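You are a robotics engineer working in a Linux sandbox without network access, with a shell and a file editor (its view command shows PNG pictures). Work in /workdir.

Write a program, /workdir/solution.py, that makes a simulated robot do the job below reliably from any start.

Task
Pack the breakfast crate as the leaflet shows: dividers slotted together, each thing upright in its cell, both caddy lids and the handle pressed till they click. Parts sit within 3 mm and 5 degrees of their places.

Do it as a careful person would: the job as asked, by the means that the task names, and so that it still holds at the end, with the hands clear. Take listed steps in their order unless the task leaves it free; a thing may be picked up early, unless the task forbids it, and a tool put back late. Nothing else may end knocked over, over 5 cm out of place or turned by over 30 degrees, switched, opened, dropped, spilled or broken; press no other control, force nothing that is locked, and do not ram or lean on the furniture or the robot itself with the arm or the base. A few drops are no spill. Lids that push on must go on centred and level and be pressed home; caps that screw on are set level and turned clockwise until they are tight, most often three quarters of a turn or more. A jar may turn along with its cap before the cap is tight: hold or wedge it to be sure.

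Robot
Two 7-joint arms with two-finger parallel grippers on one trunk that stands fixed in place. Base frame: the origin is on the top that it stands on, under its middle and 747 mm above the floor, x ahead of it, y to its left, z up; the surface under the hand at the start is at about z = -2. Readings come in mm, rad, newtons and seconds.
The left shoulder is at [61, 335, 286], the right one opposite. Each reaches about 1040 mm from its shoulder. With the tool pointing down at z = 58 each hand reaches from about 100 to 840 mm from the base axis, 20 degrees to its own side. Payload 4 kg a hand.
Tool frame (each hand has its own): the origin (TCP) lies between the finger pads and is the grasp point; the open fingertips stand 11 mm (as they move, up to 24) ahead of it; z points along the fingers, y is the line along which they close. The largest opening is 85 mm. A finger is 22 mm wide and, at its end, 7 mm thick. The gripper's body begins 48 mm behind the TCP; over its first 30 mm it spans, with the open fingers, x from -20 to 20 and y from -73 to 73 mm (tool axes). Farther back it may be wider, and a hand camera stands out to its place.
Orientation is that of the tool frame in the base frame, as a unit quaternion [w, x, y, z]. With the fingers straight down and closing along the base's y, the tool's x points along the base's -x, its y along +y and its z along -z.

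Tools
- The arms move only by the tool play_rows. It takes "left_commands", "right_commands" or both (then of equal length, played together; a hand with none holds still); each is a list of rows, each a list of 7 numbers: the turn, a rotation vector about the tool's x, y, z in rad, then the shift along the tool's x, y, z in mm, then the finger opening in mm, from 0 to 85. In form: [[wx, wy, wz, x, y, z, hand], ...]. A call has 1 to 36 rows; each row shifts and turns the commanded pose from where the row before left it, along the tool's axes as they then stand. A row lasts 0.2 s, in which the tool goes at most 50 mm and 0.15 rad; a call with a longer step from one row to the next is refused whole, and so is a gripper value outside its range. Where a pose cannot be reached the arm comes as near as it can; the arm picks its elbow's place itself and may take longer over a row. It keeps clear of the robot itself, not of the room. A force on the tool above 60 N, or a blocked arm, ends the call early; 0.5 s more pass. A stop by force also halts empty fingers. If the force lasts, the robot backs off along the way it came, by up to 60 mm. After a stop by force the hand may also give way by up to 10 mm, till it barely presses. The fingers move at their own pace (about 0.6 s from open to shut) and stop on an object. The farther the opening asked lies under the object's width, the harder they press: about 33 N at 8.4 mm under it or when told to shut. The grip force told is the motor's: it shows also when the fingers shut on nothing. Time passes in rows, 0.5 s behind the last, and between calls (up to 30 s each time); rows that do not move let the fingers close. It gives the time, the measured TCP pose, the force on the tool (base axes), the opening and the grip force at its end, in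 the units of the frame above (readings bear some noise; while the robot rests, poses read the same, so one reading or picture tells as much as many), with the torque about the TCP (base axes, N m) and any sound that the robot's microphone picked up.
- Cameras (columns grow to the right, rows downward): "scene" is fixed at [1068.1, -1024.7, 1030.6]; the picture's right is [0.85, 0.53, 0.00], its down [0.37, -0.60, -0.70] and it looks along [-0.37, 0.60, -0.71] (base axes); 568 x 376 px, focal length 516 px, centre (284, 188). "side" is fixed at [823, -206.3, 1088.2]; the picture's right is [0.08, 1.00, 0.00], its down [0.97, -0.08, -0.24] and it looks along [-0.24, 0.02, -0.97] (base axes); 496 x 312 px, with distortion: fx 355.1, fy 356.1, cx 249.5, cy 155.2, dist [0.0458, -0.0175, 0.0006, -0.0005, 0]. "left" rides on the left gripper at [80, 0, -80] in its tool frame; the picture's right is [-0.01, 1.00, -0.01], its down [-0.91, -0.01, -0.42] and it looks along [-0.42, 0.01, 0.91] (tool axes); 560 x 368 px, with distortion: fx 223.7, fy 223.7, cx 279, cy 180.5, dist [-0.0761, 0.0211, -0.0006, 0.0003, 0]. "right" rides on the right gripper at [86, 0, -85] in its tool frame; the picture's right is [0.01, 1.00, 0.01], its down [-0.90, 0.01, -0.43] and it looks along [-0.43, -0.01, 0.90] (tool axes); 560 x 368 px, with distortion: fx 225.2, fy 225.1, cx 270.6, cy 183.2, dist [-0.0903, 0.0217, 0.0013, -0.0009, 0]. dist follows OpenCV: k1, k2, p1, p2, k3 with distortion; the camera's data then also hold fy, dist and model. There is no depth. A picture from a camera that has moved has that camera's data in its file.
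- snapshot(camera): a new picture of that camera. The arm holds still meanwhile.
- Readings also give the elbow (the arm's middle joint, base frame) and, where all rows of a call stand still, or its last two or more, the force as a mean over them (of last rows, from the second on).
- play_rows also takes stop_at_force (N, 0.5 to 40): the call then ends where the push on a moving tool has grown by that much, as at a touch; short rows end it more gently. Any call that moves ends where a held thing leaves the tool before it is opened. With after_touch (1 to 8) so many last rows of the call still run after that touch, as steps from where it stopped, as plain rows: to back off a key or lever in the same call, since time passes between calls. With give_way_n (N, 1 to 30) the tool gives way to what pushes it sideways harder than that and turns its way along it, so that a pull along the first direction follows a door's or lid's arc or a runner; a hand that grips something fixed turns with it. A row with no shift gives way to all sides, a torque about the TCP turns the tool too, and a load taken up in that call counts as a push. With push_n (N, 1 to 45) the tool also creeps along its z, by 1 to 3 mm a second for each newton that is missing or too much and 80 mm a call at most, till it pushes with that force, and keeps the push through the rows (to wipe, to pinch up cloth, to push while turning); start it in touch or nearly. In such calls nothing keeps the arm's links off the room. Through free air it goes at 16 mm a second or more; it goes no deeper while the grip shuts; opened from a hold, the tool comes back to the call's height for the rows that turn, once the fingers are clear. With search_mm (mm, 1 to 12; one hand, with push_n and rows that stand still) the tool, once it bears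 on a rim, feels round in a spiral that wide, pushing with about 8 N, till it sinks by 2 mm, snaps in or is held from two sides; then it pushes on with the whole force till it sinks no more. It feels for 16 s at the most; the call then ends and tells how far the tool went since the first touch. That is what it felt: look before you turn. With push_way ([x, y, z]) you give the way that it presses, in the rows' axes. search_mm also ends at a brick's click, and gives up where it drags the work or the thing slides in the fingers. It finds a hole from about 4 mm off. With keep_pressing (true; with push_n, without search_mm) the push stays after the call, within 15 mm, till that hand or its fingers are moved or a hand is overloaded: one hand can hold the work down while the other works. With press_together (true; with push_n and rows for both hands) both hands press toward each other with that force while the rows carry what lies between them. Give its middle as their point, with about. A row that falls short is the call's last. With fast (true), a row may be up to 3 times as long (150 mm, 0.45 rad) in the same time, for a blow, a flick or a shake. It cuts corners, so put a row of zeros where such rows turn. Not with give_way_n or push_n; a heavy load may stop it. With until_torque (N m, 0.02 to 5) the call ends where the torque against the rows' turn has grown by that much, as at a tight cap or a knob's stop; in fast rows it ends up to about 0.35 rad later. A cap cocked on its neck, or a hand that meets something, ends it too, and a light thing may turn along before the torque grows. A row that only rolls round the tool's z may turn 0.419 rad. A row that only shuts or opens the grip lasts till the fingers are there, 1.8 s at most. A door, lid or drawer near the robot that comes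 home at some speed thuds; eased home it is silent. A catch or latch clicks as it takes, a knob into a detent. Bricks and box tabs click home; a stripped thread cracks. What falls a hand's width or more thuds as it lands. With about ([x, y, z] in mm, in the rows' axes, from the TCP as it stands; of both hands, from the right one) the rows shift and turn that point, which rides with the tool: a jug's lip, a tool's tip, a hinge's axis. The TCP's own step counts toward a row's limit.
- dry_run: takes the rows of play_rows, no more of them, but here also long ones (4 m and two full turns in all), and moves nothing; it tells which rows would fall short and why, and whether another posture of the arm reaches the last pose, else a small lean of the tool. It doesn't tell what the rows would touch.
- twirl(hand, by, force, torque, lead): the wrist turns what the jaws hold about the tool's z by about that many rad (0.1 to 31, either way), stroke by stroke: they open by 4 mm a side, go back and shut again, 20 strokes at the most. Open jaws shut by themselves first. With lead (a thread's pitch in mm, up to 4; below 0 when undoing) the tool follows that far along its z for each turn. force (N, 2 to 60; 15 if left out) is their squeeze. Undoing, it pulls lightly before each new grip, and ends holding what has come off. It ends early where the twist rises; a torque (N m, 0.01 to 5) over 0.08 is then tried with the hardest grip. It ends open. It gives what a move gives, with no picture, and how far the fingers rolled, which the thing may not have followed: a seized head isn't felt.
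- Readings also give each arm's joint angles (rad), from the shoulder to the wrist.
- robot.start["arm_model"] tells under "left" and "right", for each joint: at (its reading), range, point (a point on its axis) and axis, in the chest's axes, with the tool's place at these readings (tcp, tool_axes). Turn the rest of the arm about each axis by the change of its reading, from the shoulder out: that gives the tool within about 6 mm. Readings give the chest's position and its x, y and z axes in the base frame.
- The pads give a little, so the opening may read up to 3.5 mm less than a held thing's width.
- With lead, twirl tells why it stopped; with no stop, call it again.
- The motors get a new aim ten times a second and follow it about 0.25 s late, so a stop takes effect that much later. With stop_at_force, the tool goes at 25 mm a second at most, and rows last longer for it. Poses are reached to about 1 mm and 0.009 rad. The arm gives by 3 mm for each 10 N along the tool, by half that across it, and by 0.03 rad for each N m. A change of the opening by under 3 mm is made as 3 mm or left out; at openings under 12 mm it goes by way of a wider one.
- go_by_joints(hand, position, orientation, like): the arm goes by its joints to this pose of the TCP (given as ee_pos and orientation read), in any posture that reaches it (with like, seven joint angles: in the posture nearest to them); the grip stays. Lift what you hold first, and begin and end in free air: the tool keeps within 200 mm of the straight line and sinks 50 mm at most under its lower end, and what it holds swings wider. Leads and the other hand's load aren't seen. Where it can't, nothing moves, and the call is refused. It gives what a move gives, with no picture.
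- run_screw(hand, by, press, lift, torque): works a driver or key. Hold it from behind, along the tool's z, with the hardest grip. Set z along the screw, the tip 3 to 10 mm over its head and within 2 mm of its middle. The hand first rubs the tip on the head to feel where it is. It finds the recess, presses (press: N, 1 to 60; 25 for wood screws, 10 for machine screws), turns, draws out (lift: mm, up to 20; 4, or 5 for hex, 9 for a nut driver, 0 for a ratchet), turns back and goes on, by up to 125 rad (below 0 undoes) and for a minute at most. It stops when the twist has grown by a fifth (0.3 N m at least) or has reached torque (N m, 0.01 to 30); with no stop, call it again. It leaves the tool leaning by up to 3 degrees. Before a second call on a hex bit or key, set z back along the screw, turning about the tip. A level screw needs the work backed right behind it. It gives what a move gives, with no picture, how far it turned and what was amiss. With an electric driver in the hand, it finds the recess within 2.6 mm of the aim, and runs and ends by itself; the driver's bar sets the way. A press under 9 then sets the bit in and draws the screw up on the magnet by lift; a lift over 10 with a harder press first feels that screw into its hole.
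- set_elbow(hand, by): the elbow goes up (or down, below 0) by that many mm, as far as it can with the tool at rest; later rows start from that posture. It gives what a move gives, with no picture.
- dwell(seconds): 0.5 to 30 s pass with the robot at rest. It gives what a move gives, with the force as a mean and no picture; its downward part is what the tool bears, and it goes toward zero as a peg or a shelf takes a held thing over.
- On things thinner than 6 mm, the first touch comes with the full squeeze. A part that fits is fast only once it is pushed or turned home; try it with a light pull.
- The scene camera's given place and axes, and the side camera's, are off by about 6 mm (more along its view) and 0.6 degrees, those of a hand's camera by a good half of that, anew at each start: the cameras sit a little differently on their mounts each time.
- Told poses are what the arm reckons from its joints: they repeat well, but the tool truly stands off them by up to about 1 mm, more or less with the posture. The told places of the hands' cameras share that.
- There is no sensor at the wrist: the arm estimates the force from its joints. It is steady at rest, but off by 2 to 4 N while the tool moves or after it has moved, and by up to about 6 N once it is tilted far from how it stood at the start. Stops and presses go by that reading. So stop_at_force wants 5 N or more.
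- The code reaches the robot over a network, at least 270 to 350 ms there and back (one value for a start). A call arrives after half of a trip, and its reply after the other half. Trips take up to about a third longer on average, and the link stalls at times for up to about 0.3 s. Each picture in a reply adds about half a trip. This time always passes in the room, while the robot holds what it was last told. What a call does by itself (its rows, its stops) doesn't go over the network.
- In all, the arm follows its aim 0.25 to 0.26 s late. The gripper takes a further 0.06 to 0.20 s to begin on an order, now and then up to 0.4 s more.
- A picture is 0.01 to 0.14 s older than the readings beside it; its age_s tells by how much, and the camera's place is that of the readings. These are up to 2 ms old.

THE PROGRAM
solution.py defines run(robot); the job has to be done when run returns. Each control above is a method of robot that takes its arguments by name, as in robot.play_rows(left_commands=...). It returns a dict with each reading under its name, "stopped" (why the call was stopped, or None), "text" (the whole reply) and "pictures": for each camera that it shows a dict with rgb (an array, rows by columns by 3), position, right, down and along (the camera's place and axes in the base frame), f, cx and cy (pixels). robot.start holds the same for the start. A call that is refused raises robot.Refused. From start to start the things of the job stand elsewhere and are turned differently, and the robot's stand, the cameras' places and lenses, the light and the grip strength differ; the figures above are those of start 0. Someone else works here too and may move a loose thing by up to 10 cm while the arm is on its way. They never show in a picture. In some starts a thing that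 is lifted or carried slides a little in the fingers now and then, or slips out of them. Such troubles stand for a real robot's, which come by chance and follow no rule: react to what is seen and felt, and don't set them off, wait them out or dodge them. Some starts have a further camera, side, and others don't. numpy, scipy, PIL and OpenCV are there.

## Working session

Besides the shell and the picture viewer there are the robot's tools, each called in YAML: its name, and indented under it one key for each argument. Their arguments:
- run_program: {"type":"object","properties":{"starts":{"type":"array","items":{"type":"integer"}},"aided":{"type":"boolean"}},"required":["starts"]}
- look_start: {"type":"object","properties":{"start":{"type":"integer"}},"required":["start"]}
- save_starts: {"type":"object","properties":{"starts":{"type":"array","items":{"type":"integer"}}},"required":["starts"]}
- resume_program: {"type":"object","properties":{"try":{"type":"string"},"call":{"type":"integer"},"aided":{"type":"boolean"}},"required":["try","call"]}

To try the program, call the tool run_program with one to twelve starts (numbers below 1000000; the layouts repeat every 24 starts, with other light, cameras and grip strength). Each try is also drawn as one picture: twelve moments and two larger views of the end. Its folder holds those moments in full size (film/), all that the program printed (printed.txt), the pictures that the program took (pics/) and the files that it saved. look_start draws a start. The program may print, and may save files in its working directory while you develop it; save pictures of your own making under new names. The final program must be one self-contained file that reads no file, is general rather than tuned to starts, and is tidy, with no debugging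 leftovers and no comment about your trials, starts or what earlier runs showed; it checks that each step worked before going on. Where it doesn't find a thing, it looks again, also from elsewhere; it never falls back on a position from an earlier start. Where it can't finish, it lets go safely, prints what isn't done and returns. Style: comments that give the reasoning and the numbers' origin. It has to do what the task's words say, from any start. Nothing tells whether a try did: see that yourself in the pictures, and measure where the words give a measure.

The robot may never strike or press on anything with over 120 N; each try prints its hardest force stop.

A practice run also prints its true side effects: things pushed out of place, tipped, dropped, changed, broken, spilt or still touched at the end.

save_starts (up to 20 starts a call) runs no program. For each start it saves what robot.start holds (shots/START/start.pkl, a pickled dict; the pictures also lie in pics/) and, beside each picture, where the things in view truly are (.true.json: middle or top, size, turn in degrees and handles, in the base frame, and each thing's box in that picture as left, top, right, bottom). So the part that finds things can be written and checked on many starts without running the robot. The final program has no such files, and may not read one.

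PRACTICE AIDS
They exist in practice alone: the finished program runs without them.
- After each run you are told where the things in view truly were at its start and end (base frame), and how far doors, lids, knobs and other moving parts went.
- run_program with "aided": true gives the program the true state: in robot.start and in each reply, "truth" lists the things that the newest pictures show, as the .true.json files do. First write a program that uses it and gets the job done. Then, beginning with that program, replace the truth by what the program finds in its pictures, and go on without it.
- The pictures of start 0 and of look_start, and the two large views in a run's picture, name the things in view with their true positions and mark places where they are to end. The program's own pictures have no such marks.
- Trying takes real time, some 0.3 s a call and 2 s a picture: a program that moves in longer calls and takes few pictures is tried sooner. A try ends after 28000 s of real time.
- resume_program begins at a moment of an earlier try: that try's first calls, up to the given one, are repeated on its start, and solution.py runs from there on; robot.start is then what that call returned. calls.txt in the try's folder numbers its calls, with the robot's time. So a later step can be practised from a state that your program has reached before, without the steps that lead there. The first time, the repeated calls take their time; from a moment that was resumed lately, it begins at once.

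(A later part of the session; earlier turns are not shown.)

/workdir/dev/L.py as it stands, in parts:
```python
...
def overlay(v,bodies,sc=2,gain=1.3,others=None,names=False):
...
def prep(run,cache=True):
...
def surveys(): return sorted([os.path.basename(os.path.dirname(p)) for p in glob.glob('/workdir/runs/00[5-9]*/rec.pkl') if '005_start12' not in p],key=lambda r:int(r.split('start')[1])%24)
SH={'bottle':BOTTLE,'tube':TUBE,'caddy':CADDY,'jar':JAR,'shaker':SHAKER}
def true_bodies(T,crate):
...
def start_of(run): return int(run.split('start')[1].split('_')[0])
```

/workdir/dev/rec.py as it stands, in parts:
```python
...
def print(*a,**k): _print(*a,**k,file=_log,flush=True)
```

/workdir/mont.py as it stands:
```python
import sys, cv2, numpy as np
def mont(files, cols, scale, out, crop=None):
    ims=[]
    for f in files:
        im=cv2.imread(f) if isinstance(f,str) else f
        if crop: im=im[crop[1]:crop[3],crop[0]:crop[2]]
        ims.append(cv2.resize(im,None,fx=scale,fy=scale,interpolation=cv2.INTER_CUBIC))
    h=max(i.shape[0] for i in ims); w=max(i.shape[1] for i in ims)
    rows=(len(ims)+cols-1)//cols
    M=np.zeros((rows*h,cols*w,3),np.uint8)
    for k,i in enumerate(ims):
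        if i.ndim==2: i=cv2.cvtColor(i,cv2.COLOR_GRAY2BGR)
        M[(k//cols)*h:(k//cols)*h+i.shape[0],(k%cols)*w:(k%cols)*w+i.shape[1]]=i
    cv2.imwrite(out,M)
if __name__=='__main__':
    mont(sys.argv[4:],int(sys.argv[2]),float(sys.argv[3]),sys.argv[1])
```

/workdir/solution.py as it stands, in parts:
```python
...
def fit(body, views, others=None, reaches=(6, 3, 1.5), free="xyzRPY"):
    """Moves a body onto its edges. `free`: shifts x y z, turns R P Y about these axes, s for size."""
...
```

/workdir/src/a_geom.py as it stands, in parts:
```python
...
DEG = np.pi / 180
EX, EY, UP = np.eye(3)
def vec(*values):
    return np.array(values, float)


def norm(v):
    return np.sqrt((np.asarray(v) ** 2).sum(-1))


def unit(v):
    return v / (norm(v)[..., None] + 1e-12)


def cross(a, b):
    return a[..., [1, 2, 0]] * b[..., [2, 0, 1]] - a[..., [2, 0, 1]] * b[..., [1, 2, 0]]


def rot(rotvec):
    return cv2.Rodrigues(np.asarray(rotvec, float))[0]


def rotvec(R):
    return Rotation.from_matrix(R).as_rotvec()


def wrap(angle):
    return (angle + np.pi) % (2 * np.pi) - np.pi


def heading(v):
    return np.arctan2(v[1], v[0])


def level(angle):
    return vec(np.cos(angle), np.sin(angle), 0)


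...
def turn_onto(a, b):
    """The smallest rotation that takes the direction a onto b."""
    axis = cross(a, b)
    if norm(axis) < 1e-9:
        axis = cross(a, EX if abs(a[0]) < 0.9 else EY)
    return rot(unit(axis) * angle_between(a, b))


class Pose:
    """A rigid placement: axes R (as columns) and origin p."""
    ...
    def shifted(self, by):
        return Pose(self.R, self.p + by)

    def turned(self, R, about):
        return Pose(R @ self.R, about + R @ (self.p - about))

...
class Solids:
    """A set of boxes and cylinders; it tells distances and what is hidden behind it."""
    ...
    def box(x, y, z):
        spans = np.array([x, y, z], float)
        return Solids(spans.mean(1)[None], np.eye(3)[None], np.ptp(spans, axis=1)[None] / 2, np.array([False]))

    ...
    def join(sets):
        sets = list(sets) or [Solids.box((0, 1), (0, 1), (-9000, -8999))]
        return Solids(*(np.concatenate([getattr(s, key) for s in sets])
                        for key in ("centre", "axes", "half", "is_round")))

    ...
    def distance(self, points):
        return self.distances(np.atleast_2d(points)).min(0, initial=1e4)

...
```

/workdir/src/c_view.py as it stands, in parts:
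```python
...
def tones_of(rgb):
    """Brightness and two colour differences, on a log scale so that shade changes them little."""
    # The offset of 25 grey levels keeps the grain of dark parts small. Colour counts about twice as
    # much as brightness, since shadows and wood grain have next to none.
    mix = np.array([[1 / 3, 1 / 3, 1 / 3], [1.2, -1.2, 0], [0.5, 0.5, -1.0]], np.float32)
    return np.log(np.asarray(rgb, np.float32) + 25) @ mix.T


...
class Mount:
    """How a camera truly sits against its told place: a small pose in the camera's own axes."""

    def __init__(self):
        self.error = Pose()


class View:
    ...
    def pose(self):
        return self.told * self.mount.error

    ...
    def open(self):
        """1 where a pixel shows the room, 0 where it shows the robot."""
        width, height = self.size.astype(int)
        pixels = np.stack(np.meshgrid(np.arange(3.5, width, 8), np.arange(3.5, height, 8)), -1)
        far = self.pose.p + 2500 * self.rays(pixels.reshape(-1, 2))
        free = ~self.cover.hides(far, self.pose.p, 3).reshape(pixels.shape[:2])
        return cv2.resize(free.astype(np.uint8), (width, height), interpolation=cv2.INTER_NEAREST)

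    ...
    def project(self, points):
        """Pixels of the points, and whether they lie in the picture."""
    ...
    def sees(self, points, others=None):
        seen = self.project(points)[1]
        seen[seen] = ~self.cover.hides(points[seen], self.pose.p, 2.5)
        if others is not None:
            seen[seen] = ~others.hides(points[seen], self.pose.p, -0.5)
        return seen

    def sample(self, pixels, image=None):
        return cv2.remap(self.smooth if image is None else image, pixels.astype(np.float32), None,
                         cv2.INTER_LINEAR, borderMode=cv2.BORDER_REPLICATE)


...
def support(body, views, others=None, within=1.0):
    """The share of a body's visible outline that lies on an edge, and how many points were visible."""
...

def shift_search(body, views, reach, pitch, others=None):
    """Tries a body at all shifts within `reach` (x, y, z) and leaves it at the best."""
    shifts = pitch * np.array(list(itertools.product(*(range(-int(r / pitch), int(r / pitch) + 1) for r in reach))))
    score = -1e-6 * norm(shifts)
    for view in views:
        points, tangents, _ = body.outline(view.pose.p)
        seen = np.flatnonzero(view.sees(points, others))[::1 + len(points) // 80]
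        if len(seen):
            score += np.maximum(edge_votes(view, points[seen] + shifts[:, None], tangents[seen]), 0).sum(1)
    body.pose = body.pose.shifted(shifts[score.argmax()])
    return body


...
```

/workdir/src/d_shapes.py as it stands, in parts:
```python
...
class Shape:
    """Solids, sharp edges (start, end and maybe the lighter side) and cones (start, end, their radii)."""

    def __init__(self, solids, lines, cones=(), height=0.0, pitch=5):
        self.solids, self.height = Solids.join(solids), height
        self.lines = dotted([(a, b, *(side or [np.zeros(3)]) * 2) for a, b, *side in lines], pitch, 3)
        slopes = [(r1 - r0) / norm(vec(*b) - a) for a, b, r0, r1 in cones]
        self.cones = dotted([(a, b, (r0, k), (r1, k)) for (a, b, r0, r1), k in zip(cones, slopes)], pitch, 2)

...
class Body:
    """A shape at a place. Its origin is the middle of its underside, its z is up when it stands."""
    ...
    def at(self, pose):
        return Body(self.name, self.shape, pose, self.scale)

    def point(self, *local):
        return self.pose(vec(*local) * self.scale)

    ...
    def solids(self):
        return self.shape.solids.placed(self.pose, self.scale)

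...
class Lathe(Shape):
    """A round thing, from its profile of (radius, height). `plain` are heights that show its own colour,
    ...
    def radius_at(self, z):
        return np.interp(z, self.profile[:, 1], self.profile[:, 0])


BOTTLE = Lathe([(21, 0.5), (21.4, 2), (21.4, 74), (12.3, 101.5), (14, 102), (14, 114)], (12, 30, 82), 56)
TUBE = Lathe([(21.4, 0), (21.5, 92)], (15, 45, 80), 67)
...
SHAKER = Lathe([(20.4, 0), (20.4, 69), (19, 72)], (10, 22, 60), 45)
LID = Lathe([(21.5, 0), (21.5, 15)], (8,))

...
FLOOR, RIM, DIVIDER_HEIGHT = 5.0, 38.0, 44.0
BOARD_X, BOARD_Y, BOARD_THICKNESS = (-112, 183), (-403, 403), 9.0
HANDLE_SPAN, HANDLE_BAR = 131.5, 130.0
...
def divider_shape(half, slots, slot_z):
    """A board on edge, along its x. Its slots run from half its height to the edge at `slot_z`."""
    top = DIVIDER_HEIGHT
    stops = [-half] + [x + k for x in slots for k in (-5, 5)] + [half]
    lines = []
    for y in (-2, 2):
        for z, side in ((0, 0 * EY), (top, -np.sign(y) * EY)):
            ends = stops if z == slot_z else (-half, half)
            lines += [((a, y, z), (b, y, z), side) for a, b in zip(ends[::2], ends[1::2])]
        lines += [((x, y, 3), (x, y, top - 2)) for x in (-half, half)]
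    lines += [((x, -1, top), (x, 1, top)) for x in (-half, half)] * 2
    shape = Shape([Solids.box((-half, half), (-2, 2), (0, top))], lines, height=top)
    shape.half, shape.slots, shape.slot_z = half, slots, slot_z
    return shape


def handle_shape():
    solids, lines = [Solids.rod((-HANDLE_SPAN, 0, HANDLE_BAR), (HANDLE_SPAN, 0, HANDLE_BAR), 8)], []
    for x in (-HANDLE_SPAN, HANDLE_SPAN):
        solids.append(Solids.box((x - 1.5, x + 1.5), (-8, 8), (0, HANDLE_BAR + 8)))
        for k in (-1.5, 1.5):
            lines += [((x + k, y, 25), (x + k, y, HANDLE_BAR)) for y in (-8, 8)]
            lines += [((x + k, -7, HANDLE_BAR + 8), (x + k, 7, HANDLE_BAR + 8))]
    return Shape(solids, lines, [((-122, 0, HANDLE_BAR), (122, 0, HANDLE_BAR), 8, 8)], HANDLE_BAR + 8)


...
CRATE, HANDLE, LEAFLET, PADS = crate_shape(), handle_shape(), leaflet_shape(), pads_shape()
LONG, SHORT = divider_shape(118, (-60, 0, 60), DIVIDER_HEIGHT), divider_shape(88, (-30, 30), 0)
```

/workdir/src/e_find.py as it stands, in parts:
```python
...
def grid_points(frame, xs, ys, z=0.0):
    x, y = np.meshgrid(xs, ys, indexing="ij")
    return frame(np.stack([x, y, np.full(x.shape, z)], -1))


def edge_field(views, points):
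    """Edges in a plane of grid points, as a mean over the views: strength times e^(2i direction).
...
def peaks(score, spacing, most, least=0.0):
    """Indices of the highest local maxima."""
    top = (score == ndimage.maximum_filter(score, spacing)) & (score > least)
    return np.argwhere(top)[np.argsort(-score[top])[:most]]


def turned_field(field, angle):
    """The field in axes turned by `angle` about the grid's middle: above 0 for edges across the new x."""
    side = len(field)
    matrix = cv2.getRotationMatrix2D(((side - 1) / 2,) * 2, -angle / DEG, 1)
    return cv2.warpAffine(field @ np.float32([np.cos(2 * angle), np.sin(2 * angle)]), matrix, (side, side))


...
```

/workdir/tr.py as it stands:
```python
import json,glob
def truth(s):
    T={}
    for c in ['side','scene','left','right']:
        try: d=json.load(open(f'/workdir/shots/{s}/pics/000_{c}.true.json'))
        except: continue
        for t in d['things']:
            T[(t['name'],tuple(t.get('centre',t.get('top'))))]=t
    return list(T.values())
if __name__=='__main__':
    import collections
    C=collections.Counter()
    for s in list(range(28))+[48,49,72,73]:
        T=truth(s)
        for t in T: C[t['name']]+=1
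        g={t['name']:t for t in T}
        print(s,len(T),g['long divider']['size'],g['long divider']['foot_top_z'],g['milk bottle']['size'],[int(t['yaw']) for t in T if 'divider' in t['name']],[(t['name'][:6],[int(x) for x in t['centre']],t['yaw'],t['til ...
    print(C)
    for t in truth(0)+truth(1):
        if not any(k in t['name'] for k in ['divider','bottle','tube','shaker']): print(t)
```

View /workdir/v/a.png

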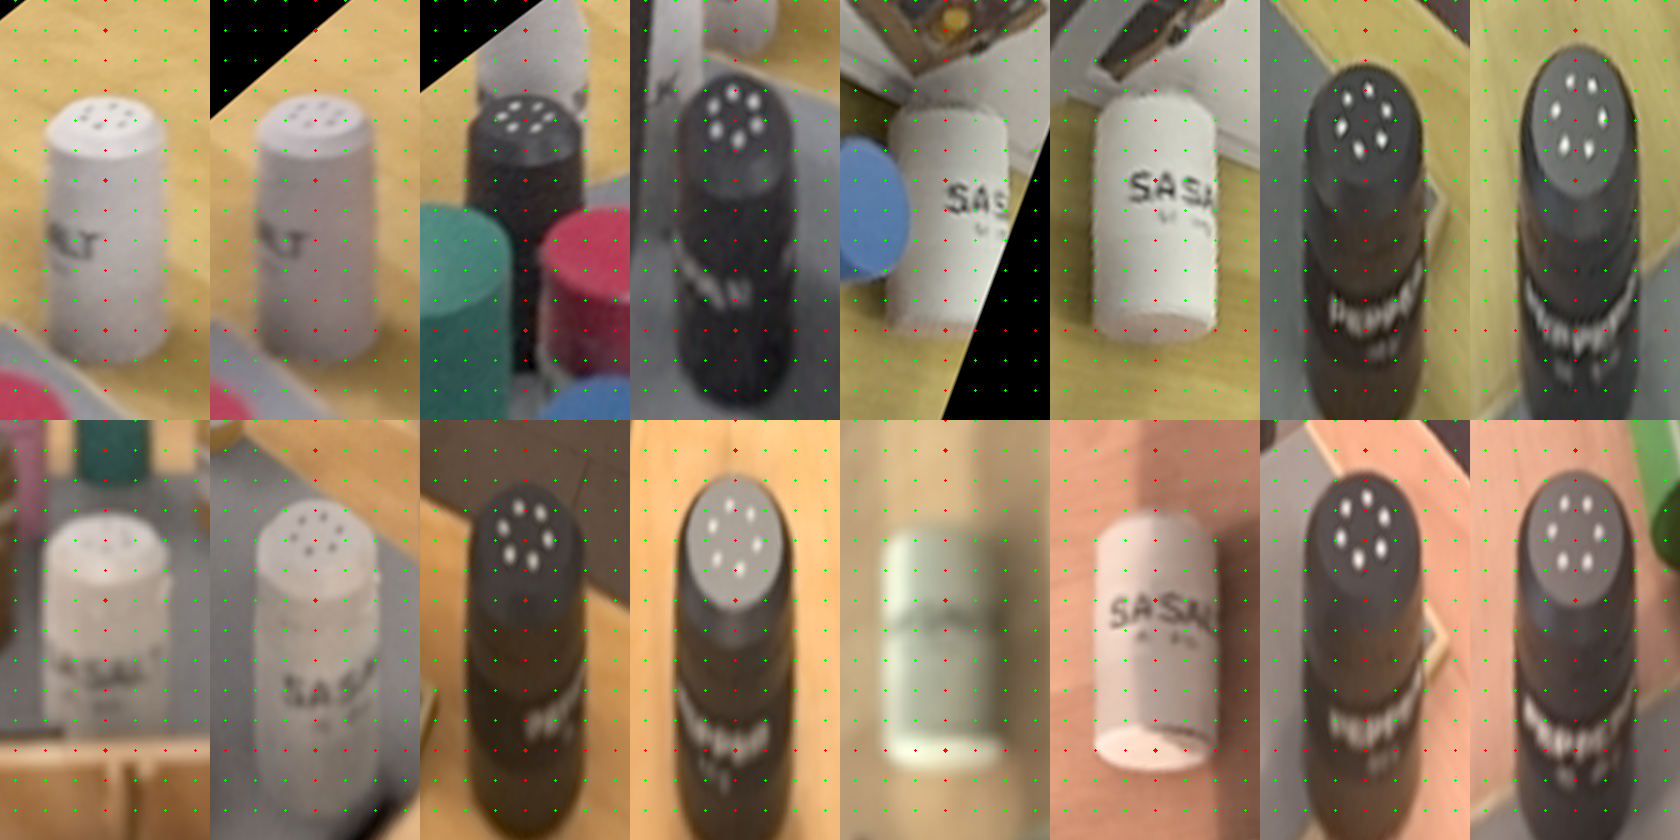

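```bash
cd /workdir && python - <<'EOF'
import re
p='src/d_shapes.py'; s=open(p).read()
a=s.index('BOTTLE = Lathe'); b=s.index('LID = Lathe')
s=s[:a]+'''BOTTLE = Lathe([(20.7, 1), (21.3, 3), (21.5, 74.5), (12, 101.5), (14.6, 102), (14.4, 114)], (12, 30, 82), 58)
TUBE = Lathe([(21.2, 0.5), (21.6, 92)], (15, 45, 80), 67)
CADDY = Lathe([(20.8, 0), (20.8, 33), (21.4, 35), (21.4, 65), (19.5, 67), (19, 77)], (10, 25, 40), 57)
JAR = Lathe([(20.8, 1.5), (21.4, 4), (21.4, 49), (20.5, 52), (20.3, 65)], (9, 46, 58), 32, [(21.6, 17), (21.6, 41)])
SHAKER = Lathe([(19.8, 0.4), (20.4, 30), (20.4, 54), (19.7, 67), (15.5, 72)], (10, 22, 60), 44, [(19.7, 67)])
'''+s[b:]
open(p,'w').write(s)
EOF
cat > src/f_round.py <<'EOF'


def ground(crate, points):
    """The height of the board, or beside it of the table, under the points."""
    return crate.pose.p[2] - BOARD_THICKNESS * crate.scale * (norm(past_board(crate, points)) > 0)


def past_board(crate, points):
    """The level way from the board's edge out to each point; zero over the board."""
    local = crate.pose.local(points)
    low, high = crate.scale * np.array([BOARD_X, BOARD_Y, (-1e4, 1e4)]).T
    return (local - np.clip(local, low, high)) @ crate.pose.R.T


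def stroke_votes(view, pixels, strokes):
    """How well edges run along the strokes at these pixels, 0 to 1."""
    du, dv = np.moveaxis(unit(strokes), -1, 0)
    field = np.concatenate([view.sample(pixels[k:k + 30000], view.field) for k in range(0, len(pixels), 30000)])
    return np.maximum(field[..., 0] * (du * du - dv * dv) - field[..., 1] * (2 * du * dv), 0) ** 2


def mean_votes(views, centres, votes_in):
    """The mean of votes_in(view, which centres) over those views that show each centre."""
    total, count = np.zeros(len(centres)), np.zeros(len(centres))
    for view in views:
        pixels, seen = view.project(centres)
        seen[seen] = view.open[pixels[seen, 1].astype(int), pixels[seen, 0].astype(int)]
        if seen.any():
            weight = np.minimum(1, (350 / norm(centres[seen] - view.pose.p)) ** 2)      # far views tell less
            total[seen] += weight * votes_in(view, seen)
            count[seen] += weight
    return total / (count + 0.5)


def rim_votes(views, centres, axes, radius):
    """How well each circle shows."""
    turns = np.array([level(a)[:2] for a in np.arange(16) * np.pi / 8], np.float32)
    first = unit(cross(axes, EX))
    spokes = radius * np.stack([first, cross(axes, first)], 1)

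    def votes_in(view, seen):
        ends = [view.project(centres[seen, None] + k * spokes[seen])[0].astype(np.float32) for k in (-1, 1)]
        middle, halves = (ends[1] + ends[0]).mean(1, keepdims=True) / 2, (ends[1] - ends[0]) / 2
        return stroke_votes(view, middle + turns @ halves, np.roll(turns, 4, 0) @ halves).mean(1)
    return mean_votes(views, centres, votes_in)


def flank_votes(views, centres, axes, radius):
    """How well both flanks of each 40 mm length of cylinder show."""
    shares = np.linspace(0, 1, 5, dtype=np.float32)[:, None]

    def votes_in(view, seen):
        aside = radius * unit(cross(axes[seen], centres[seen] - view.pose.p))
        flanks = []
        for flank in (centres[seen] - aside, centres[seen] + aside):
            a, b = (view.project(flank + k * axes[seen])[0][:, None].astype(np.float32) for k in (-20, 20))
            flanks.append(stroke_votes(view, a + shares * (b - a), b - a).mean(1))
        return np.sqrt(flanks[0] * flanks[1])
    return mean_votes(views, centres, votes_in)


def best_apart(points, scores, spacing, most, least):
    """Indices of the best points, no two of them closer than `spacing`."""
    order = np.argsort(-scores)[:np.count_nonzero(scores > least)]
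    chosen = []
    while len(order) and len(chosen) < most:
        chosen.append(order[0])
        order = order[norm(points[order] - points[order[0]]) > spacing]
    return chosen


def disc(middle, reach, pitches, angle=0.0):
    xs, ys = (np.arange(-reach, reach + 1, pitch) for pitch in pitches)
    points = grid_points(Pose(rot(angle * UP), middle), xs, ys).reshape(-1, 3)
    return points[norm(points - middle) < reach]


def on_table(crate, points):
    """Those of the points that lie over the table, put down onto it or the board."""
    x = crate.pose.local(points)[:, 0]
    points = points[(x < 250) & (points[:, 0] > -30)]
    points[:, 2] = ground(crate, points)
    return points


def standing_guesses(shape, crate, views, middle, reach, most):
    feet = on_table(crate, disc(middle, reach, (2.5, 2.5)))
    axes = np.tile(UP, (len(feet), 1))
    if shape is LID:        # a lid that is partly on the board slopes from its edge down to the table
        out = past_board(crate, feet)
        slope = np.where(norm(out) < LID.radius, BOARD_THICKNESS / (LID.radius + norm(out)), 0) * (norm(out) > 0)
        axes = unit(axes + slope[:, None] * unit(out))
        feet[:, 2] += LID.radius * slope
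    radius, height = crate.scale * shape.profile[-2 if shape is SHAKER else -1]
    scores = rim_votes(views, feet + height * axes, axes, radius)
    return [(scores[k], Pose(turn_onto(UP, axes[k]), feet[k])) for k in best_apart(feet, scores, 15, most, 0.25)]


def fallen_guesses(crate, leaflet, views, middle, reach, most):
    """Poses somewhere along the axes of things that lie, or lean on the leaflet."""
    radius = 21 * crate.scale
    centres, axes = [], []
    for angle in np.arange(0, 360, 7.5) * DEG:
        spots = on_table(crate, disc(middle, reach, (14, 2.5), angle))
        x, y, _ = leaflet.pose.local(spots).T
        for rise in np.arange(0, 45, 13) * DEG:
            if rise and level(angle) @ leaflet.pose.x < -0.3:
                centres.append(spots[(abs(x - 20) < 45) & (abs(y) < 240)] + (radius + 35 * np.sin(rise)) * UP)
            elif not rise and angle < np.pi:
                centres.append(spots + radius * UP)
            else:
                continue
            axes.append(np.tile(np.cos(rise) * level(angle) + np.sin(rise) * UP, (len(centres[-1]), 1)))
    scores = np.concatenate([flank_votes(views, *pair, radius) for pair in zip(centres, axes)])
    centres, axes = np.concatenate(centres), np.concatenate(axes)
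    return [(scores[k], Pose(turn_onto(UP, axes[k]), centres[k])) for k in best_apart(centres, scores, 30, most, 0.25)]


def find_leaflet(crate, views):
    """The leaflet stands on the table behind the crate; it is looked for at all turns up to 24 degrees."""
    tries = []
    for angle in np.arange(-24, 25, 4) * DEG:
        guess = Body("leaflet", LEAFLET, Pose(crate.pose.R @ rot(angle * UP), crate.point(-230, -20, -6)), 1.0)
        tries.append(fit(shift_search(guess, views, (70, 120, 0), 5), views, reaches=(10, 6, 3), free="xyY"))
    best = max(tries, key=lambda body: support(body, views, within=3)[0])
    return fit(best, views, reaches=(6, 3, 2), free="xyzYs")
EOF
cd dev && cat > t11.py <<'EOF'
from L import *
for run in surveys():
    crate,H,V,M=prep(run); B=true_bodies(truth(start_of(run)),crate); t=time.time()
    lf=find_leaflet(crate,H); print(run,'leaflet',crate.pose.local(lf.pose.p),round(wrap(heading(lf.pose.x)-heading(crate.pose.x))/DEG,1),round(lf.scale,3),round(crate.scale,3),np.round(support(lf,H,within=2),2),round(time.time()-t,1))
    mid=crate.point(-20,-240,0); R=H[8:]+H[:1]
    for k,sh in SH.items():
        t=time.time(); G=standing_guesses(sh,crate,R,mid,430,12)
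        T=[b for b in B if b.shape is sh and b.tilt<.3]
        print('  ',k,len(T),*[f"{s:.2f}{'*'*any(norm(b.pose.p-p.p)<5 for b in T)}" for s,p in G],round(time.time()-t,1))
    G=standing_guesses(LID,crate,R,mid,480,5); print('   lid',*[f"{s:.2f}{crate.pose.local(p.p).round()}" for s,p in G])
    t=time.time(); G=fallen_guesses(crate,lf,R,mid,430,20); T=[b for b in B if b.tilt>.3]
    print('   fallen',len(T),*[f"{s:.2f}{'*'*any(norm(b.middle-p.p)<35 for b in T)}" for s,p in G],round(time.time()-t,1))
EOF
time python t11.py
```

```text
005_start0 leaflet [-216.94  -13.52   -4.27] 2.4 1.0 1.0 [  0.83 393.  ] 2.0
   bottle 3 0.57* 0.52* 0.51* 0.6
   tube 2 0.51* 0.47* 0.7
   caddy 2 0.51* 0.43* 0.29 0.27 0.7
   jar 1 0.72* 0.54 0.44 0.36 0.29 0.28 0.26 0.26 0.26 0.25 0.8
   shaker 2 0.59* 0.56 0.34* 0.32 0.30 0.29 0.28 0.8
   lid 0.58[187. 139.  -1.] 0.55[141. -87.   0.] 0.32[ 195. -448.   -9.] 0.30[-156.  -18.   -9.] 0.26[-246.  103.   -9.]
   fallen 1 0.61* 0.45 0.39 0.37* 0.37 0.34 0.34 0.33 0.30 0.29 0.28 0.27 0.27 0.27 0.27 0.27 0.26 0.26 0.26 0.26 3.5
006_start7 leaflet [-227.99   -2.5    -3.44] -1.3 1.008 1.004 [  0.75 318.  ] 1.7
   bottle 4 0.65* 0.63* 0.57* 0.56* 0.31 0.26 0.5
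   tube 1 0.60* 0.5
   caddy 2 0.48* 0.45* 0.35 0.31 0.30 0.30 0.28 0.28 0.5
   jar 1 0.70* 0.61 0.49 0.47 0.41 0.38 0.25 0.25 0.5
   shaker 1 0.60 0.52* 0.49 0.37 0.32 0.30 0.28 0.27 0.26 0.25 0.5
   lid 0.63[  71. -164.    0.] 0.55[188. 127.  -2.] 0.38[183. -18.   0.] 0.36[-255. -233.   -9.] 0.32[ 149. -116.    0.]
   fallen 2 0.69 0.65* 0.63* 0.60 0.60 0.41 0.36* 0.34 0.33* 0.32 0.30 0.30 0.30 0.28 0.28 0.28 0.26 0.26 0.25 0.25 3.1
006_start10 leaflet [-204.57  -76.27   -4.87] 2.0 1.008 1.011 [  0.74 423.  ] 1.8
   bottle 2 0.61* 0.58* 0.28 0.27 0.4
   tube 2 0.68* 0.51* 0.5
   caddy 2 0.47* 0.44* 0.32 0.27 0.26 0.4
   jar 0 0.52 0.51 0.46 0.46 0.32 0.30 0.29 0.26 0.5
   shaker 2 0.58* 0.50* 0.41 0.35 0.30 0.30 0.28 0.26 0.25 0.5
   lid 0.62[181. -60.   0.] 0.60[179. 137.   0.] 0.35[ 186. -434.   -9.] 0.33[  58. -452.   -9.] 0.32[ -97. -346.    0.]
   fallen 3 0.54* 0.54* 0.50 0.49* 0.45 0.40 0.40 0.34 0.33 0.33 0.33 0.33 0.32* 0.31 0.28 0.28 0.27 0.27 0.27* 2.8
006_start12 leaflet [-225.34  -46.43   -5.47] 10.1 1.005 1.03 [  0.72 448.  ] 1.8
   bottle 3 0.60* 0.53* 0.53* 0.31 0.27 0.6
   tube 1 0.47* 0.5
   caddy 0 0.50 0.34 0.33 0.5
   jar 1 0.59* 0.59 0.50 0.38 0.35 0.26 0.6
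   shaker 1 0.53* 0.50 0.43 0.29 0.28 0.5
   lid 0.65[192.  93.  -2.] 0.48[151. -76.   0.] 0.32[ 141. -226.    0.] 0.30[  73. -347.    0.] 0.29[-168. -276.   -9.]
   fallen 5 0.71* 0.67* 0.58* 0.54* 0.52* 0.51* 0.45 0.39* 0.37 0.33* 0.33 0.33 0.32 0.31 0.30 0.30 0.28 0.28 0.27 0.27 2.6
006_start13 leaflet [-188.94   10.29   -4.81] 0.5 0.998 1.013 [  0.8 414. ] 1.5
   bottle 3 0.60* 0.50* 0.34 0.33 0.26 0.5
   tube 2 0.57* 0.43* 0.4
   caddy 1 0.45* 0.33 0.30 0.29 0.28 0.27 0.5
   jar 1 0.76 0.67* 0.50 0.42 0.42 0.29 0.5
   shaker 1 0.66 0.58 0.53* 0.40 0.32 0.30 0.25 0.6
   lid 0.65[ 139. -104.    0.] 0.48[184.  87.   0.] 0.38[  -7. -197.    0.] 0.35[ 159. -300.    0.]
   fallen 3 0.65* 0.58* 0.43 0.38* 0.34 0.34* 0.33 0.28 0.28 0.27 0.26 0.26 0.25* 0.25 2.8
006_start15 leaflet [-215.19   -1.53   -3.71] 1.1 0.997 1.028 [  0.64 378.  ] 1.5
   bottle 2 0.69* 0.49* 0.6
   tube 2 0.55* 0.49* 0.6
   caddy 2 0.49* 0.40* 0.31 0.6
   jar 1 0.66 0.58* 0.47 0.47 0.39 0.26 0.25 0.7
   shaker 2 0.53* 0.48 0.46 0.42* 0.37 0.26 0.7
   lid 0.60[171.  62.   0.] 0.56[157. -72.   0.] 0.33[  43. -397.    0.] 0.32[ 162. -138.    0.]
   fallen 2 0.65* 0.48* 0.41 0.35 0.31 0.29 0.27 0.26 0.26 3.3
006_start19 leaflet [-200.93  -58.9    -4.3 ] -2.3 0.997 0.994 [  0.84 392.  ] 1.3
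   bottle 3 0.63* 0.55* 0.53* 0.5
   tube 1 0.52* 0.4
   caddy 1 0.48* 0.27 0.26 0.7
   jar 1 0.66 0.64* 0.47 0.42 0.35 0.32 0.28 0.27 0.25 0.8
   shaker 2 0.55* 0.53 0.53 0.43* 0.33 0.26 0.26 0.6
   lid 0.56[142. -28.   0.] 0.53[146. 105.   0.] 0.32[  15. -356.    0.] 0.27[-171. -287.   -9.] 0.27[ 179. -190.    0.]
   fallen 3 0.79* 0.66* 0.49 0.46* 0.45 0.42 0.41 0.41 0.41 0.38 0.37 0.35* 0.35 0.30 0.30 0.29 0.27 4.0
real	1m0.160s
user	1m4.148s
sys	0m1.201s
```

```bash
cd /workdir && cat >> src/f_round.py <<'EOF'


def skin(body, eye, heights, angles):
    """Points on the side of a round thing that faces the eye: heights by angles."""
    facing = heading(body.pose.local(eye))
    heights, out = np.array(heights, float), np.array([level(facing + a) for a in angles])
    return body.pose(body.scale * (body.shape.radius_at(heights)[:, None, None] * out + heights[:, None, None] * UP))


def colour_of(body, views, others=None):
    """The tones of a round thing's plain parts, against the leaflet's white, and how much they scatter."""
    tones = [np.zeros((0, 3))]
    for view in views:
        steep = unit(view.pose.p - body.middle) @ body.pose.z
        points = skin(body, view.pose.p, body.shape.plain, (-0.7, 0, 0.7)).reshape(-1, 3)[:9 * (abs(steep) < 0.93)]
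        if steep > 0.5 and body.shape is not CADDY:
            points = np.vstack([points, [body.point(*13 * level(a)[:2], body.shape.height) for a in range(6)]])
        points = points[view.sees(points, others)]
        if len(points):
            tones.append(tones_of(view.sample(view.project(points)[0][None])[0] / view.mount.white))
    tones = np.concatenate(tones)
    if not len(tones):
        return np.zeros(3), 9.0
    typical = np.median(tones, 0)
    return typical, np.percentile(norm((tones - typical)[:, 1:]), 80)


def set_white(leaflet, views):
    """Takes a camera's colour cast and brightness from the leaflet's paper."""
    card = leaflet.pose * Pose(rot(60 * DEG * EY))
    points = grid_points(card, np.arange(-270, 0, 15), np.arange(-180, 181, 15)).reshape(-1, 3)
    rgb = np.concatenate([view.sample(view.project(points)[0][None])[0, view.sees(points)] for view in views])
    views[0].mount.white = np.percentile(rgb, 70, axis=0) / 200
EOF
python - <<'EOF'
p='/workdir/src/c_view.py'; s=open(p).read()
s=s.replace('''a small pose in the camera's own axes."""

    def __init__(self):
        self.error = Pose()
''','''a small pose in the camera's own axes."""

    def __init__(self):
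        self.error, self.white = Pose(), np.ones(3)
''')
open(p,'w').write(s)
EOF
cd dev && cat > t12.py <<'EOF'
from L import *
import collections
C=collections.defaultdict(list)
for run in surveys():
    crate,H,V,M=prep(run); B=[b for b in true_bodies(truth(start_of(run)),crate) if isinstance(b.shape,Lathe)]
    lf=find_leaflet(crate,H); set_white(lf,H[:8]); set_white(lf,H[8:]); print(run,M['left'].white,M['right'].white)
    mid=crate.point(-20,-240,0); R=H[8:]
    for s,p in standing_guesses(LID,crate,R,mid,480,2): 
        b=Body('lid',LID,p,crate.scale); b.name='lid'+str(colour_of(b,R)[0][1]>0); B.append(b)
    for s,p in standing_guesses(JAR,crate,R,mid,480,3):
        if s>.5 and all(norm(p.p-b.pose.p)>25 for b in B): B.append(Body('honey',JAR,p,crate.scale))
    for b in B:
        others=Solids.join([x.solids for x in B if x is not b]+[crate.solids])
        fit(b,H,others,(8,6,4,2,1.5)); c,s=colour_of(b,R,others); C[b.name].append([*c,s])
        if b.shape is LID: print(b.name,crate.pose.local(b.pose.p),round(b.tilt/DEG,1),np.round(support(b,H,others,1.2),2))
for k in C:
    A=np.array(C[k]); print(k,len(A),A.mean(0),A.std(0),A.max(0)[3].round(2))
EOF
time python t12.py
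```

```text
005_start0 [0.89 0.82 0.85] [0.93 0.88 0.87]
lidTrue [141.06 -87.    -0.48] 1.5 [  0.85 477.  ]
lidFalse [187.62 141.5   -2.38] 17.7 [  0.86 380.  ]
006_start7 [0.91 0.75 0.73] [0.82 0.79 0.72]
lidTrue [  70.29 -165.04   -0.55] 0.6 [  0.83 417.  ]
lidFalse [189.3  127.64  -2.68] 17.2 [  0.87 379.  ]
006_start10 [0.86 0.76 0.73] [0.8  0.66 0.59]
lidTrue [180.95 -59.64  -0.62] 2.6 [  0.83 368.  ]
lidFalse [179.52 136.96  -0.71] 3.2 [  0.86 403.  ]
006_start12 [1.27 1.27 1.23] [1.27 1.2  1.13]
lidFalse [192.22  93.03  -2.39] 21.8 [  0.83 401.  ]
lidTrue [149.09 -75.81  -1.06] 2.0 [  0.79 448.  ]
006_start13 [1.15 1.14 1.19] [1.25 1.21 1.16]
lidFalse [ 139.21 -102.58   -1.09] 2.3 [  0.82 407.  ]
lidTrue [183.35  86.76  -1.03] 1.9 [  0.85 447.  ]
006_start15 [0.69 0.63 0.53] [0.68 0.64 0.57]
lidFalse [172.55  63.25  -1.16] 1.7 [  0.84 407.  ]
lidTrue [158.31 -71.81  -0.64] 2.2 [  0.83 357.  ]
006_start19 [0.81 0.72 0.67] [0.92 0.82 0.78]
lidFalse [146.28 104.84  -0.75] 2.2 [  0.82 443.  ]
lidTrue [140.01 -27.09  -0.21] 2.2 [  0.87 367.  ]
milk 7 [ 5.39  0.   -0.    0.06] [0.15 0.06 0.02 0.03] 0.13
orange 7 [4.79 0.52 0.74 0.36] [0.08 0.09 0.14 0.09] 0.55
berry 7 [ 4.62  0.43 -0.21  0.21] [0.13 0.08 0.07 0.06] 0.32
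water 7 [ 4.87 -0.29 -0.33  0.23] [0.19 0.05 0.05 0.05] 0.33
tea 7 [ 4.46 -0.41  0.13  0.14] [0.17 0.09 0.06 0.06] 0.24
muesli 7 [ 4.59 -0.72 -0.25  0.13] [0.14 0.1  0.07 0.04] 0.21
biscuit 7 [5.   0.45 0.01 0.07] [0.1  0.08 0.05 0.01] 0.09
coffee 7 [4.3  0.29 0.37 0.14] [0.13 0.08 0.1  0.02] 0.17
jam 7 [4.57 0.96 0.32 0.4 ] [0.18 0.19 0.09 0.09] 0.52
salt 7 [5.26 0.01 0.02 0.06] [0.12 0.06 0.05 0.02] 0.09
pepper 7 [4.19 0.03 0.02 0.14] [0.09 0.05 0.08 0.09] 0.31
lidTrue 7 [4.71 0.3  0.29 0.15] [0.12 0.04 0.11 0.08] 0.31
lidFalse 7 [ 4.8  -0.45  0.16  0.14] [0.18 0.1  0.05 0.05] 0.22
honey 5 [4.87 0.23 0.97 0.43] [0.09 0.04 0.21 0.13] 0.64
real	0m27.905s
user	0m29.433s
sys	0m0.513s
```

```bash
cd /workdir && cat >> src/f_round.py <<'EOF'


# The round things: shape, and tones in white light (brightness, red against green, yellow against blue).
ROUND = {
    "milk": (BOTTLE, (5.35, 0, 0)), "orange juice": (BOTTLE, (4.8, 0.52, 0.74)),
    "berry juice": (BOTTLE, (4.6, 0.43, -0.21)), "water": (BOTTLE, (4.85, -0.29, -0.33)),
    "tea": (CADDY, (4.45, -0.41, 0.13)), "muesli": (TUBE, (4.6, -0.72, -0.25)),
    "biscuits": (TUBE, (5.0, 0.45, 0)), "coffee": (CADDY, (4.3, 0.29, 0.37)),
    "tea lid": (LID, (4.75, -0.45, 0.16)), "coffee lid": (LID, (4.65, 0.3, 0.29)),
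    "jam": (JAR, (4.6, 0.96, 0.32)), "salt": (SHAKER, (5.25, 0, 0)),
    "pepper": (SHAKER, (4.15, 0, 0)), "honey": (JAR, (4.9, 0.23, 0.97))}


def colour_gap(tones, name):
    """How far tones lie from a thing's own, in units of their usual spread; strong colours spread more."""
    own = vec(*ROUND[name][1])
    return norm((tones - own) / np.r_[0.25, 0.1 + 0.15 * abs(own[1:])])


def ink(body, views, height):
    """How much print there is at a height of a round thing: brightness that changes along its axis."""
    amounts = [0.0]
    for view in views:
        points = skin(body, view.pose.p, height + np.arange(-9, 10), np.linspace(-1, 1, 21))
        if abs(unit(view.pose.p - body.middle) @ body.pose.z) < 0.8 and view.sees(points[::9, 10]).all():
            light = tones_of(view.sample(view.project(points)[0]))[..., 0]
            amounts.append(np.abs(light[3:] - light[:-3]).mean())
    return sum(amounts)


def upended(body):
    return body.at(body.pose.turned(rot(np.pi * body.pose.x), body.middle))


def best_views(views, point, most):
    """The nearest of the views that show a point."""
    return sorted((v for v in views if v.sees(point[None])[0]), key=lambda v: norm(v.pose.p - point))[:most]


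def settle_fallen(shape, guess, scale, views, others):
    """A shape laid along the guessed axis, at the place and with the end up that suit the pictures best."""
    body = Body("", shape, guess.shifted(-guess.z * shape.height / 2), scale)
    tries = [body] if guess.z[2] > 0.1 else [body, upended(body)]
    for body in tries:
        fit(shift_search(body, views, (0, 0, 50), 2, others, body.pose.R), views, others, (5, 3, 2))
    body = max(tries, key=lambda b: support(b, views, others, 1.3)[0])
    if shape in (TUBE, CADDY, SHAKER) and abs(body.pose.z[2]) < 0.15:      # their ends look alike
        body = max(body, upended(body), key=lambda b: ink(b, views, shape.lettering))
    return body


def overlap(a, b):
    axis = np.linspace(a.point(0, 0, 6), a.point(0, 0, a.shape.height - 6), 8)
    return b.solids.distance(axis).min() < 10


def find_round(names, crate, leaflet, views, middle, reach, known):
    """The named round things within reach of a point, each with a rating; `known` bodies are in the way."""
    found = {}

    def in_the_way():
        return Solids.join(b.solids for b in [*known, *(body for _, body in found.values())])

    def choose(bodies, least):
        rated, others = [], in_the_way()
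        for body in bodies:
            near = best_views(views, body.middle, 7)
            share, count = support(body, near, others, 1.3)
            tones = colour_of(body, near, others)[0]
            rated += [(share * count / (count + 15) - 0.02 * colour_gap(tones, name) ** 2, name, body)
                      for name in names if ROUND[name][0] is body.shape]
        for rating, name, body in sorted(rated, key=lambda entry: -entry[0]):
            taken = [*known, *(b for _, b in found.values())]
            if DEBUG and rating > .3 and not any(overlap(body, other) for other in taken): DEBUG.append((name, round(rating, 2), name in found, round(body.tilt / DEG)))  #DBG
            if rating > least and name not in found and not any(overlap(body, other) for other in taken):
                found[name] = rating, Body(name, body.shape, body.pose, body.scale)

    def missing_shapes():
        return list(dict.fromkeys(ROUND[name][0] for name in names if name not in found))

    standing = []
    for shape in missing_shapes():
        for _, pose in standing_guesses(shape, crate, views, middle, reach, 8):
            body = Body("", shape, pose, crate.scale)
            standing.append(fit(body, best_views(views, body.top, 7), in_the_way(), (4, 2),
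                                "xyzRP" if shape is LID else "xy"))
    choose(standing, 0.55)
    fallen, others = [], in_the_way()
    if set(missing_shapes()) - {LID}:
        guesses = [pose for _, pose in fallen_guesses(crate, leaflet, views, middle, reach, 30)]
        for pose in [pose for pose in guesses if others.distance(pose.p) > 10][:14]:
            fallen += [settle_fallen(shape, pose, crate.scale, best_views(views, pose.p, 4), others)
                       for shape in missing_shapes() if shape is not LID]
    choose(standing + fallen, 0.42)
    return found


def bar_guesses(views, middle, reach, half_width, halves, most):
    """Level bars in the plane through `middle`, by the edges on both sides: (half length, pose) of each."""
    pitch = 1.5
    cells = pitch * np.arange(-int(reach / pitch), int(reach / pitch) + 1)
    field = edge_field(views, grid_points(Pose(p=middle), cells, cells))
    aside = round(half_width / pitch)
    best, which, tried = np.zeros(field.shape[:2], np.float32), np.zeros(field.shape[:2], int), []
    for angle in np.arange(-90, 90, 1.25) * DEG:
        edges = cv2.blur(-turned_field(field, angle), (1 + aside // 2, 1))
        both = np.minimum(np.roll(edges, aside, 1), np.roll(edges, -aside, 1))
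        for half in halves:     # where the edges are missing a longer bar loses, where they go on it gains
            score = half * (cv2.blur(both, (1, round(2 * half / pitch))) - 0.3)
            which[score > best], best = len(tried), np.maximum(best, score)
            tried.append((half, rot(angle * UP), score))
    guesses = [(score[i, j], half, Pose(R, middle + R @ vec(cells[i], cells[j], 0)))
               for half, R, score in tried if score.max() > 0 for i, j in peaks(score, (41, 5), 8)]
    chosen = []
    for _, half, pose in sorted(guesses, key=lambda guess: -guess[0]):
        if all((np.abs(other.local(pose.p)[:2]) > (130, 6 + half_width)).any() for _, other in chosen):
            chosen.append((half, pose))
    return chosen[:most]


def find_bars(shapes, crate, views, middle, reach, known):
    """Dividers on edge, or the handle on its legs, near a point: (rating, body), the best first."""
    scale = crate.scale
    height, half_width = (HANDLE_BAR, 9) if HANDLE in shapes else (DIVIDER_HEIGHT, 2)
    by_half = {shape.half * scale: shape for shape in shapes}
    found = []
    for z in crate.pose.p[2] - vec(0, BOARD_THICKNESS):
        plane = vec(*middle[:2], z + height * scale)
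        for half, pose in bar_guesses(views, plane, reach, half_width, list(by_half), 9):
            others = Solids.join(b.solids for b in [*known, *(body for _, body in found)])
            body = Body("", by_half[half], pose.shifted(-height * scale * UP), scale)
            if others.distance(pose([(x, 0, -10) for x in (-60, 0, 60)])).max() > 5:
                fit(fit(body, views, others, (8, 4), "xyY"), views, others, (3, 2, 1.5))
                rating = support(body, views, others, 1.3)[0]
                if DEBUG: DEBUG.append((half, round(rating, 2)))  #DBG
                if rating > 0.5 and others.distance(body.middle) > 4:
                    found.append((rating, body))
    return sorted(found, key=lambda pair: -pair[0])
DEBUG = []  #DBG
EOF
python - <<'EOF'
p='/workdir/src/c_view.py'; s=open(p).read()
s=s.replace('''def shift_search(body, views, reach, pitch, others=None):
    """Tries a body at all shifts within `reach` (x, y, z) and leaves it at the best."""
    shifts = pitch * np.array(list(itertools.product(*(range(-int(r / pitch), int(r / pitch) + 1) for r in reach))))
''','''def shift_search(body, views, reach, pitch, others=None, axes=np.eye(3)):
    """Tries a body at all shifts within `reach` along the three axes and leaves it at the best."""
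    counts = itertools.product(*(range(-int(r / pitch), int(r / pitch) + 1) for r in reach))
    shifts = pitch * np.array(list(counts)) @ axes.T
''')
open(p,'w').write(s)
p='/workdir/src/d_shapes.py'; s=open(p).read()
s=s.replace('''    def __init__(self, solids, lines, cones=(), height=0.0, pitch=5):
        self.solids, self.height = Solids.join(solids), height
''','''    def __init__(self, solids, lines, cones=(), height=0.0, half=0.0, pitch=5):
        self.solids, self.height, self.half = Solids.join(solids), height, half
''').replace('''    shape = Shape([Solids.box((-half, half), (-2, 2), (0, top))], lines, height=top)
    shape.half, shape.slots, shape.slot_z = half, slots, slot_z
    return shape
''','''    return Shape([Solids.box((-half, half), (-2, 2), (0, top))], lines, height=top, half=half)
''').replace("8, 8)], HANDLE_BAR + 8)","8, 8)], HANDLE_BAR + 8, HANDLE_SPAN)").replace("(21.5, 15)]","(21.5, 14.2)]")
open(p,'w').write(s)
p='/workdir/src/f_round.py'; s=open(p).read()
s=s.replace('''    best, which, tried = np.zeros(field.shape[:2], np.float32), np.zeros(field.shape[:2], int), []
''','''    guesses = []
''').replace('''            which[score > best], best = len(tried), np.maximum(best, score)
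            tried.append((half, rot(angle * UP), score))
    guesses = [(score[i, j], half, Pose(R, middle + R @ vec(cells[i], cells[j], 0)))
               for half, R, score in tried if score.max() > 0 for i, j in peaks(score, (41, 5), 8)]
''','''            for i, j in peaks(score, (41, 5), 8) if score.max() > 0 else ():
                guesses.append((score[i, j], half, Pose(rot(angle * UP), middle) * Pose(p=(cells[i], cells[j], 0))))
''')
open(p,'w').write(s)
EOF
cd dev && cat > t13.py <<'EOF'
from L import *
ims=[]
for run in surveys():
    crate,H,V,M=prep(run); B=true_bodies(truth(start_of(run)),crate)
    lf=find_leaflet(crate,H); set_white(lf,H[:8]); set_white(lf,H[8:]); t=time.time()
    DEBUG[:]=[0]
    G=find_round(list(ROUND),crate,lf,H[8:]+H[:1],crate.point(-20,-220,0),470,[crate,lf])
    o=[]
    for n in ROUND:
        if n not in G: o.append(n+' MISSING'); continue
        r,b=G[n]; T=[x for x in B if x.name[:3]==n[:3] and x.shape is b.shape]
        bad=T and (norm(T[0].middle-b.middle)>3 or T[0].pose.z@b.pose.z<.9)
        o.append(f"{n[:3]} {r:.2f}"+('L' if b.tilt>.5 else '')+(f" BAD {norm(T[0].middle-b.middle):.0f} {T[0].pose.z@b.pose.z:.2f}" if bad else ''))
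    print(run,*o,round(time.time()-t)); print('   false',[(d[0],float(d[1]),d[3]) for d in DEBUG[1:] if d[2] and d[1]>.36])
    DEBUG[:]=[0]; t=time.time()
    Hd=find_bars([HANDLE],crate,H[:8],crate.point(20,330,0),260,[crate])
    D=find_bars([LONG,SHORT],crate,H[:8],crate.point(20,280,0),260,[crate]+[b for _,b in Hd[:1]])
    print('  ',[(round(a),float(b)) for a,b in DEBUG[1:]],round(time.time()-t),[round(float(min(norm(x.middle-b.middle) for x in B if x.shape is b.shape)),1) for _,b in D])
    for r,b in Hd: print('   handle',crate.pose.local(b.point(0,0,HANDLE_BAR))/crate.scale,rotvec(crate.pose.R.T@b.pose.R)/DEG); ims+=[overlay(H[k],[b],2)[100:650,250:900] for k in (3,4)]
mont(ims[:6],3,1,'../v/a.png')
EOF
time python t13.py
```

```text
005_start0 mil 0.70 ora 0.75 ber 0.61L wat 0.78 tea 0.73 mue 0.81 bis 0.84 cof 0.84 tea 0.80 cof 0.75 jam 0.70 sal 0.79 pep 0.69 hon 0.64L 9
   false []
   [(132, 0.59), (132, 0.72), (88, 0.79), (88, 0.83), (118, 0.54), (118, 0.83), (88, 0.84), (118, 0.32), (88, 0.44), (118, 0.34), (118, 0.3), (118, 0.34), (118, 0.6)] 3 [1.1, 1.1, 1.2, 1.3, 1.2]
   handle [ 20.26 364.21 123.43] [-0.18  0.12  4.67]
   handle [ 20.42 364.61 132.79] [-0.4   0.2   4.73]
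006_start7 mil 0.88 ora 0.75 ber 0.80 wat 0.85 tea 0.78 mue 0.82L bis 0.89 cof 0.83 tea 0.79 cof 0.83 jam 0.78 sal 0.76L pep 0.81 hon 0.82 8
   false []
   [(132, 0.61), (132, 0.81), (88, 0.83), (88, 0.86), (118, 0.58), (118, 0.83), (88, 0.89), (88, 0.44), (118, 0.44), (118, 0.28), (118, 0.44), (118, 0.54), (118, 0.36)] 2 [0.5, 0.3, 0.5, 0.2, 0.9]
   handle [ 50.72 366.7  123.46] [ -0.02   0.07 -11.44]
   handle [ 50.97 367.77 131.98] [ -0.84   0.11 -11.4 ]
006_start10 mil 0.77L ora 0.78 ber 0.62L wat 0.73 tea 0.80 mue 0.87 bis 0.79 cof 0.78 tea 0.72 cof 0.72 jam 0.67L sal 0.77 pep 0.80 hon 0.75 8
   false [('orange juice', 0.41, 95), ('orange juice', 0.4, 96), ('orange juice', 0.37, 92)]
   [(133, 0.36), (133, 0.79), (89, 0.78), (89, 0.85), (89, 0.85), (119, 0.65), (119, 0.85), (119, 0.42), (119, 0.42), (119, 0.51)] 2 [0.6, 0.7, 0.8, 0.8, 0.9]
   handle [  7.01 377.83 120.21] [ 0.06 -1.7  -5.96]
006_start12 mil 0.76 ora 0.79 ber 0.60L wat 0.77 tea 0.79L mue 0.75L bis 0.86 cof 0.64L tea 0.74 cof 0.76 jam 0.81 sal 0.67L pep 0.71 hon 0.70 11
   false []
   [(135, 0.57), (135, 0.72), (121, 0.79), (91, 0.82), (91, 0.78), (121, 0.76), (91, 0.86), (121, 0.26), (121, 0.47)] 3 [0.8, 0.9, 1.3, 1.0, 0.8]
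   handle [ 33.8  371.42 123.33] [-0.14  0.28  0.07]
   handle [ 34.1  371.4  128.33] [-0.11  0.55  0.11]
006_start13 mil 0.71L ora 0.85 ber 0.76 wat 0.44 BAD 10 1.00 tea 0.75 mue 0.80 bis 0.86 cof 0.65L BAD 1 0.83 tea 0.81 cof 0.80 jam 0.83 sal 0.68L pep 0.82 hon 0.85 8
   false []
   [(133, 0.65), (133, 0.8), (89, 0.83), (120, 0.63), (89, 0.86), (89, 0.85), (120, 0.85), (120, 0.39), (120, 0.23), (120, 0.52)] 3 [0.6, 0.5, 0.7, 0.4, 0.7]
   handle [ 43.81 370.15 122.75] [0.28 0.46 4.81]
   handle [ 43.48 369.92 132.54] [0.41 0.1  4.84]
006_start15 mil 0.69L ora 0.66 ber 0.58L wat 0.77 tea 0.71 mue 0.65 bis 0.80 cof 0.78 tea 0.77 cof 0.68 jam 0.76 sal 0.75 pep 0.78 hon 0.78 8
   false []
   [(135, 0.74), (91, 0.77), (121, 0.73), (121, 0.3), (91, 0.81), (91, 0.89), (91, 0.79), (121, 0.16), (121, 0.38), (121, 0.35), (121, 0.15), (91, 0.41), (121, 0.54)] 3 [0.6, 1.1, 33.3, 0.5, 0.5]
   handle [  7.54 379.63 119.92] [-0.27 -1.85  3.83]
006_start19 mil 0.76 ora 0.83 ber 0.65L wat 0.71 tea 0.77L mue 0.81L bis 0.84 cof 0.77 tea 0.79 cof 0.75 jam 0.73 sal 0.76 pep 0.78 hon 0.80 9
   false [('coffee', 0.51, 95), ('coffee', 0.45, 87), ('coffee', 0.42, 87), ('coffee', 0.4, 86), ('coffee', 0.4, 88), ('coffee', 0.39, 86), ('orange juice', 0.38, 92), ('coffee', 0.38, 93), ('orange juice', 0.37, 90), ('orange juice', 0.37, 94)]
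   [(131, 0.62), (131, 0.8), (87, 0.86), (87, 0.77), (87, 0.84), (117, 0.71), (117, 0.85), (117, 0.23), (117, 0.26), (117, 0.68), (117, 0.48)] 3 [1.0, 0.6, 0.9, 1.0, 0.8]
   handle [ 46.24 375.73 123.  ] [ 0.02  0.1  -0.19]
   handle [ 46.42 376.36 131.52] [-0.46  0.25 -0.2 ]
real	1m35.898s
user	1m41.870s
sys	0m3.039s
```

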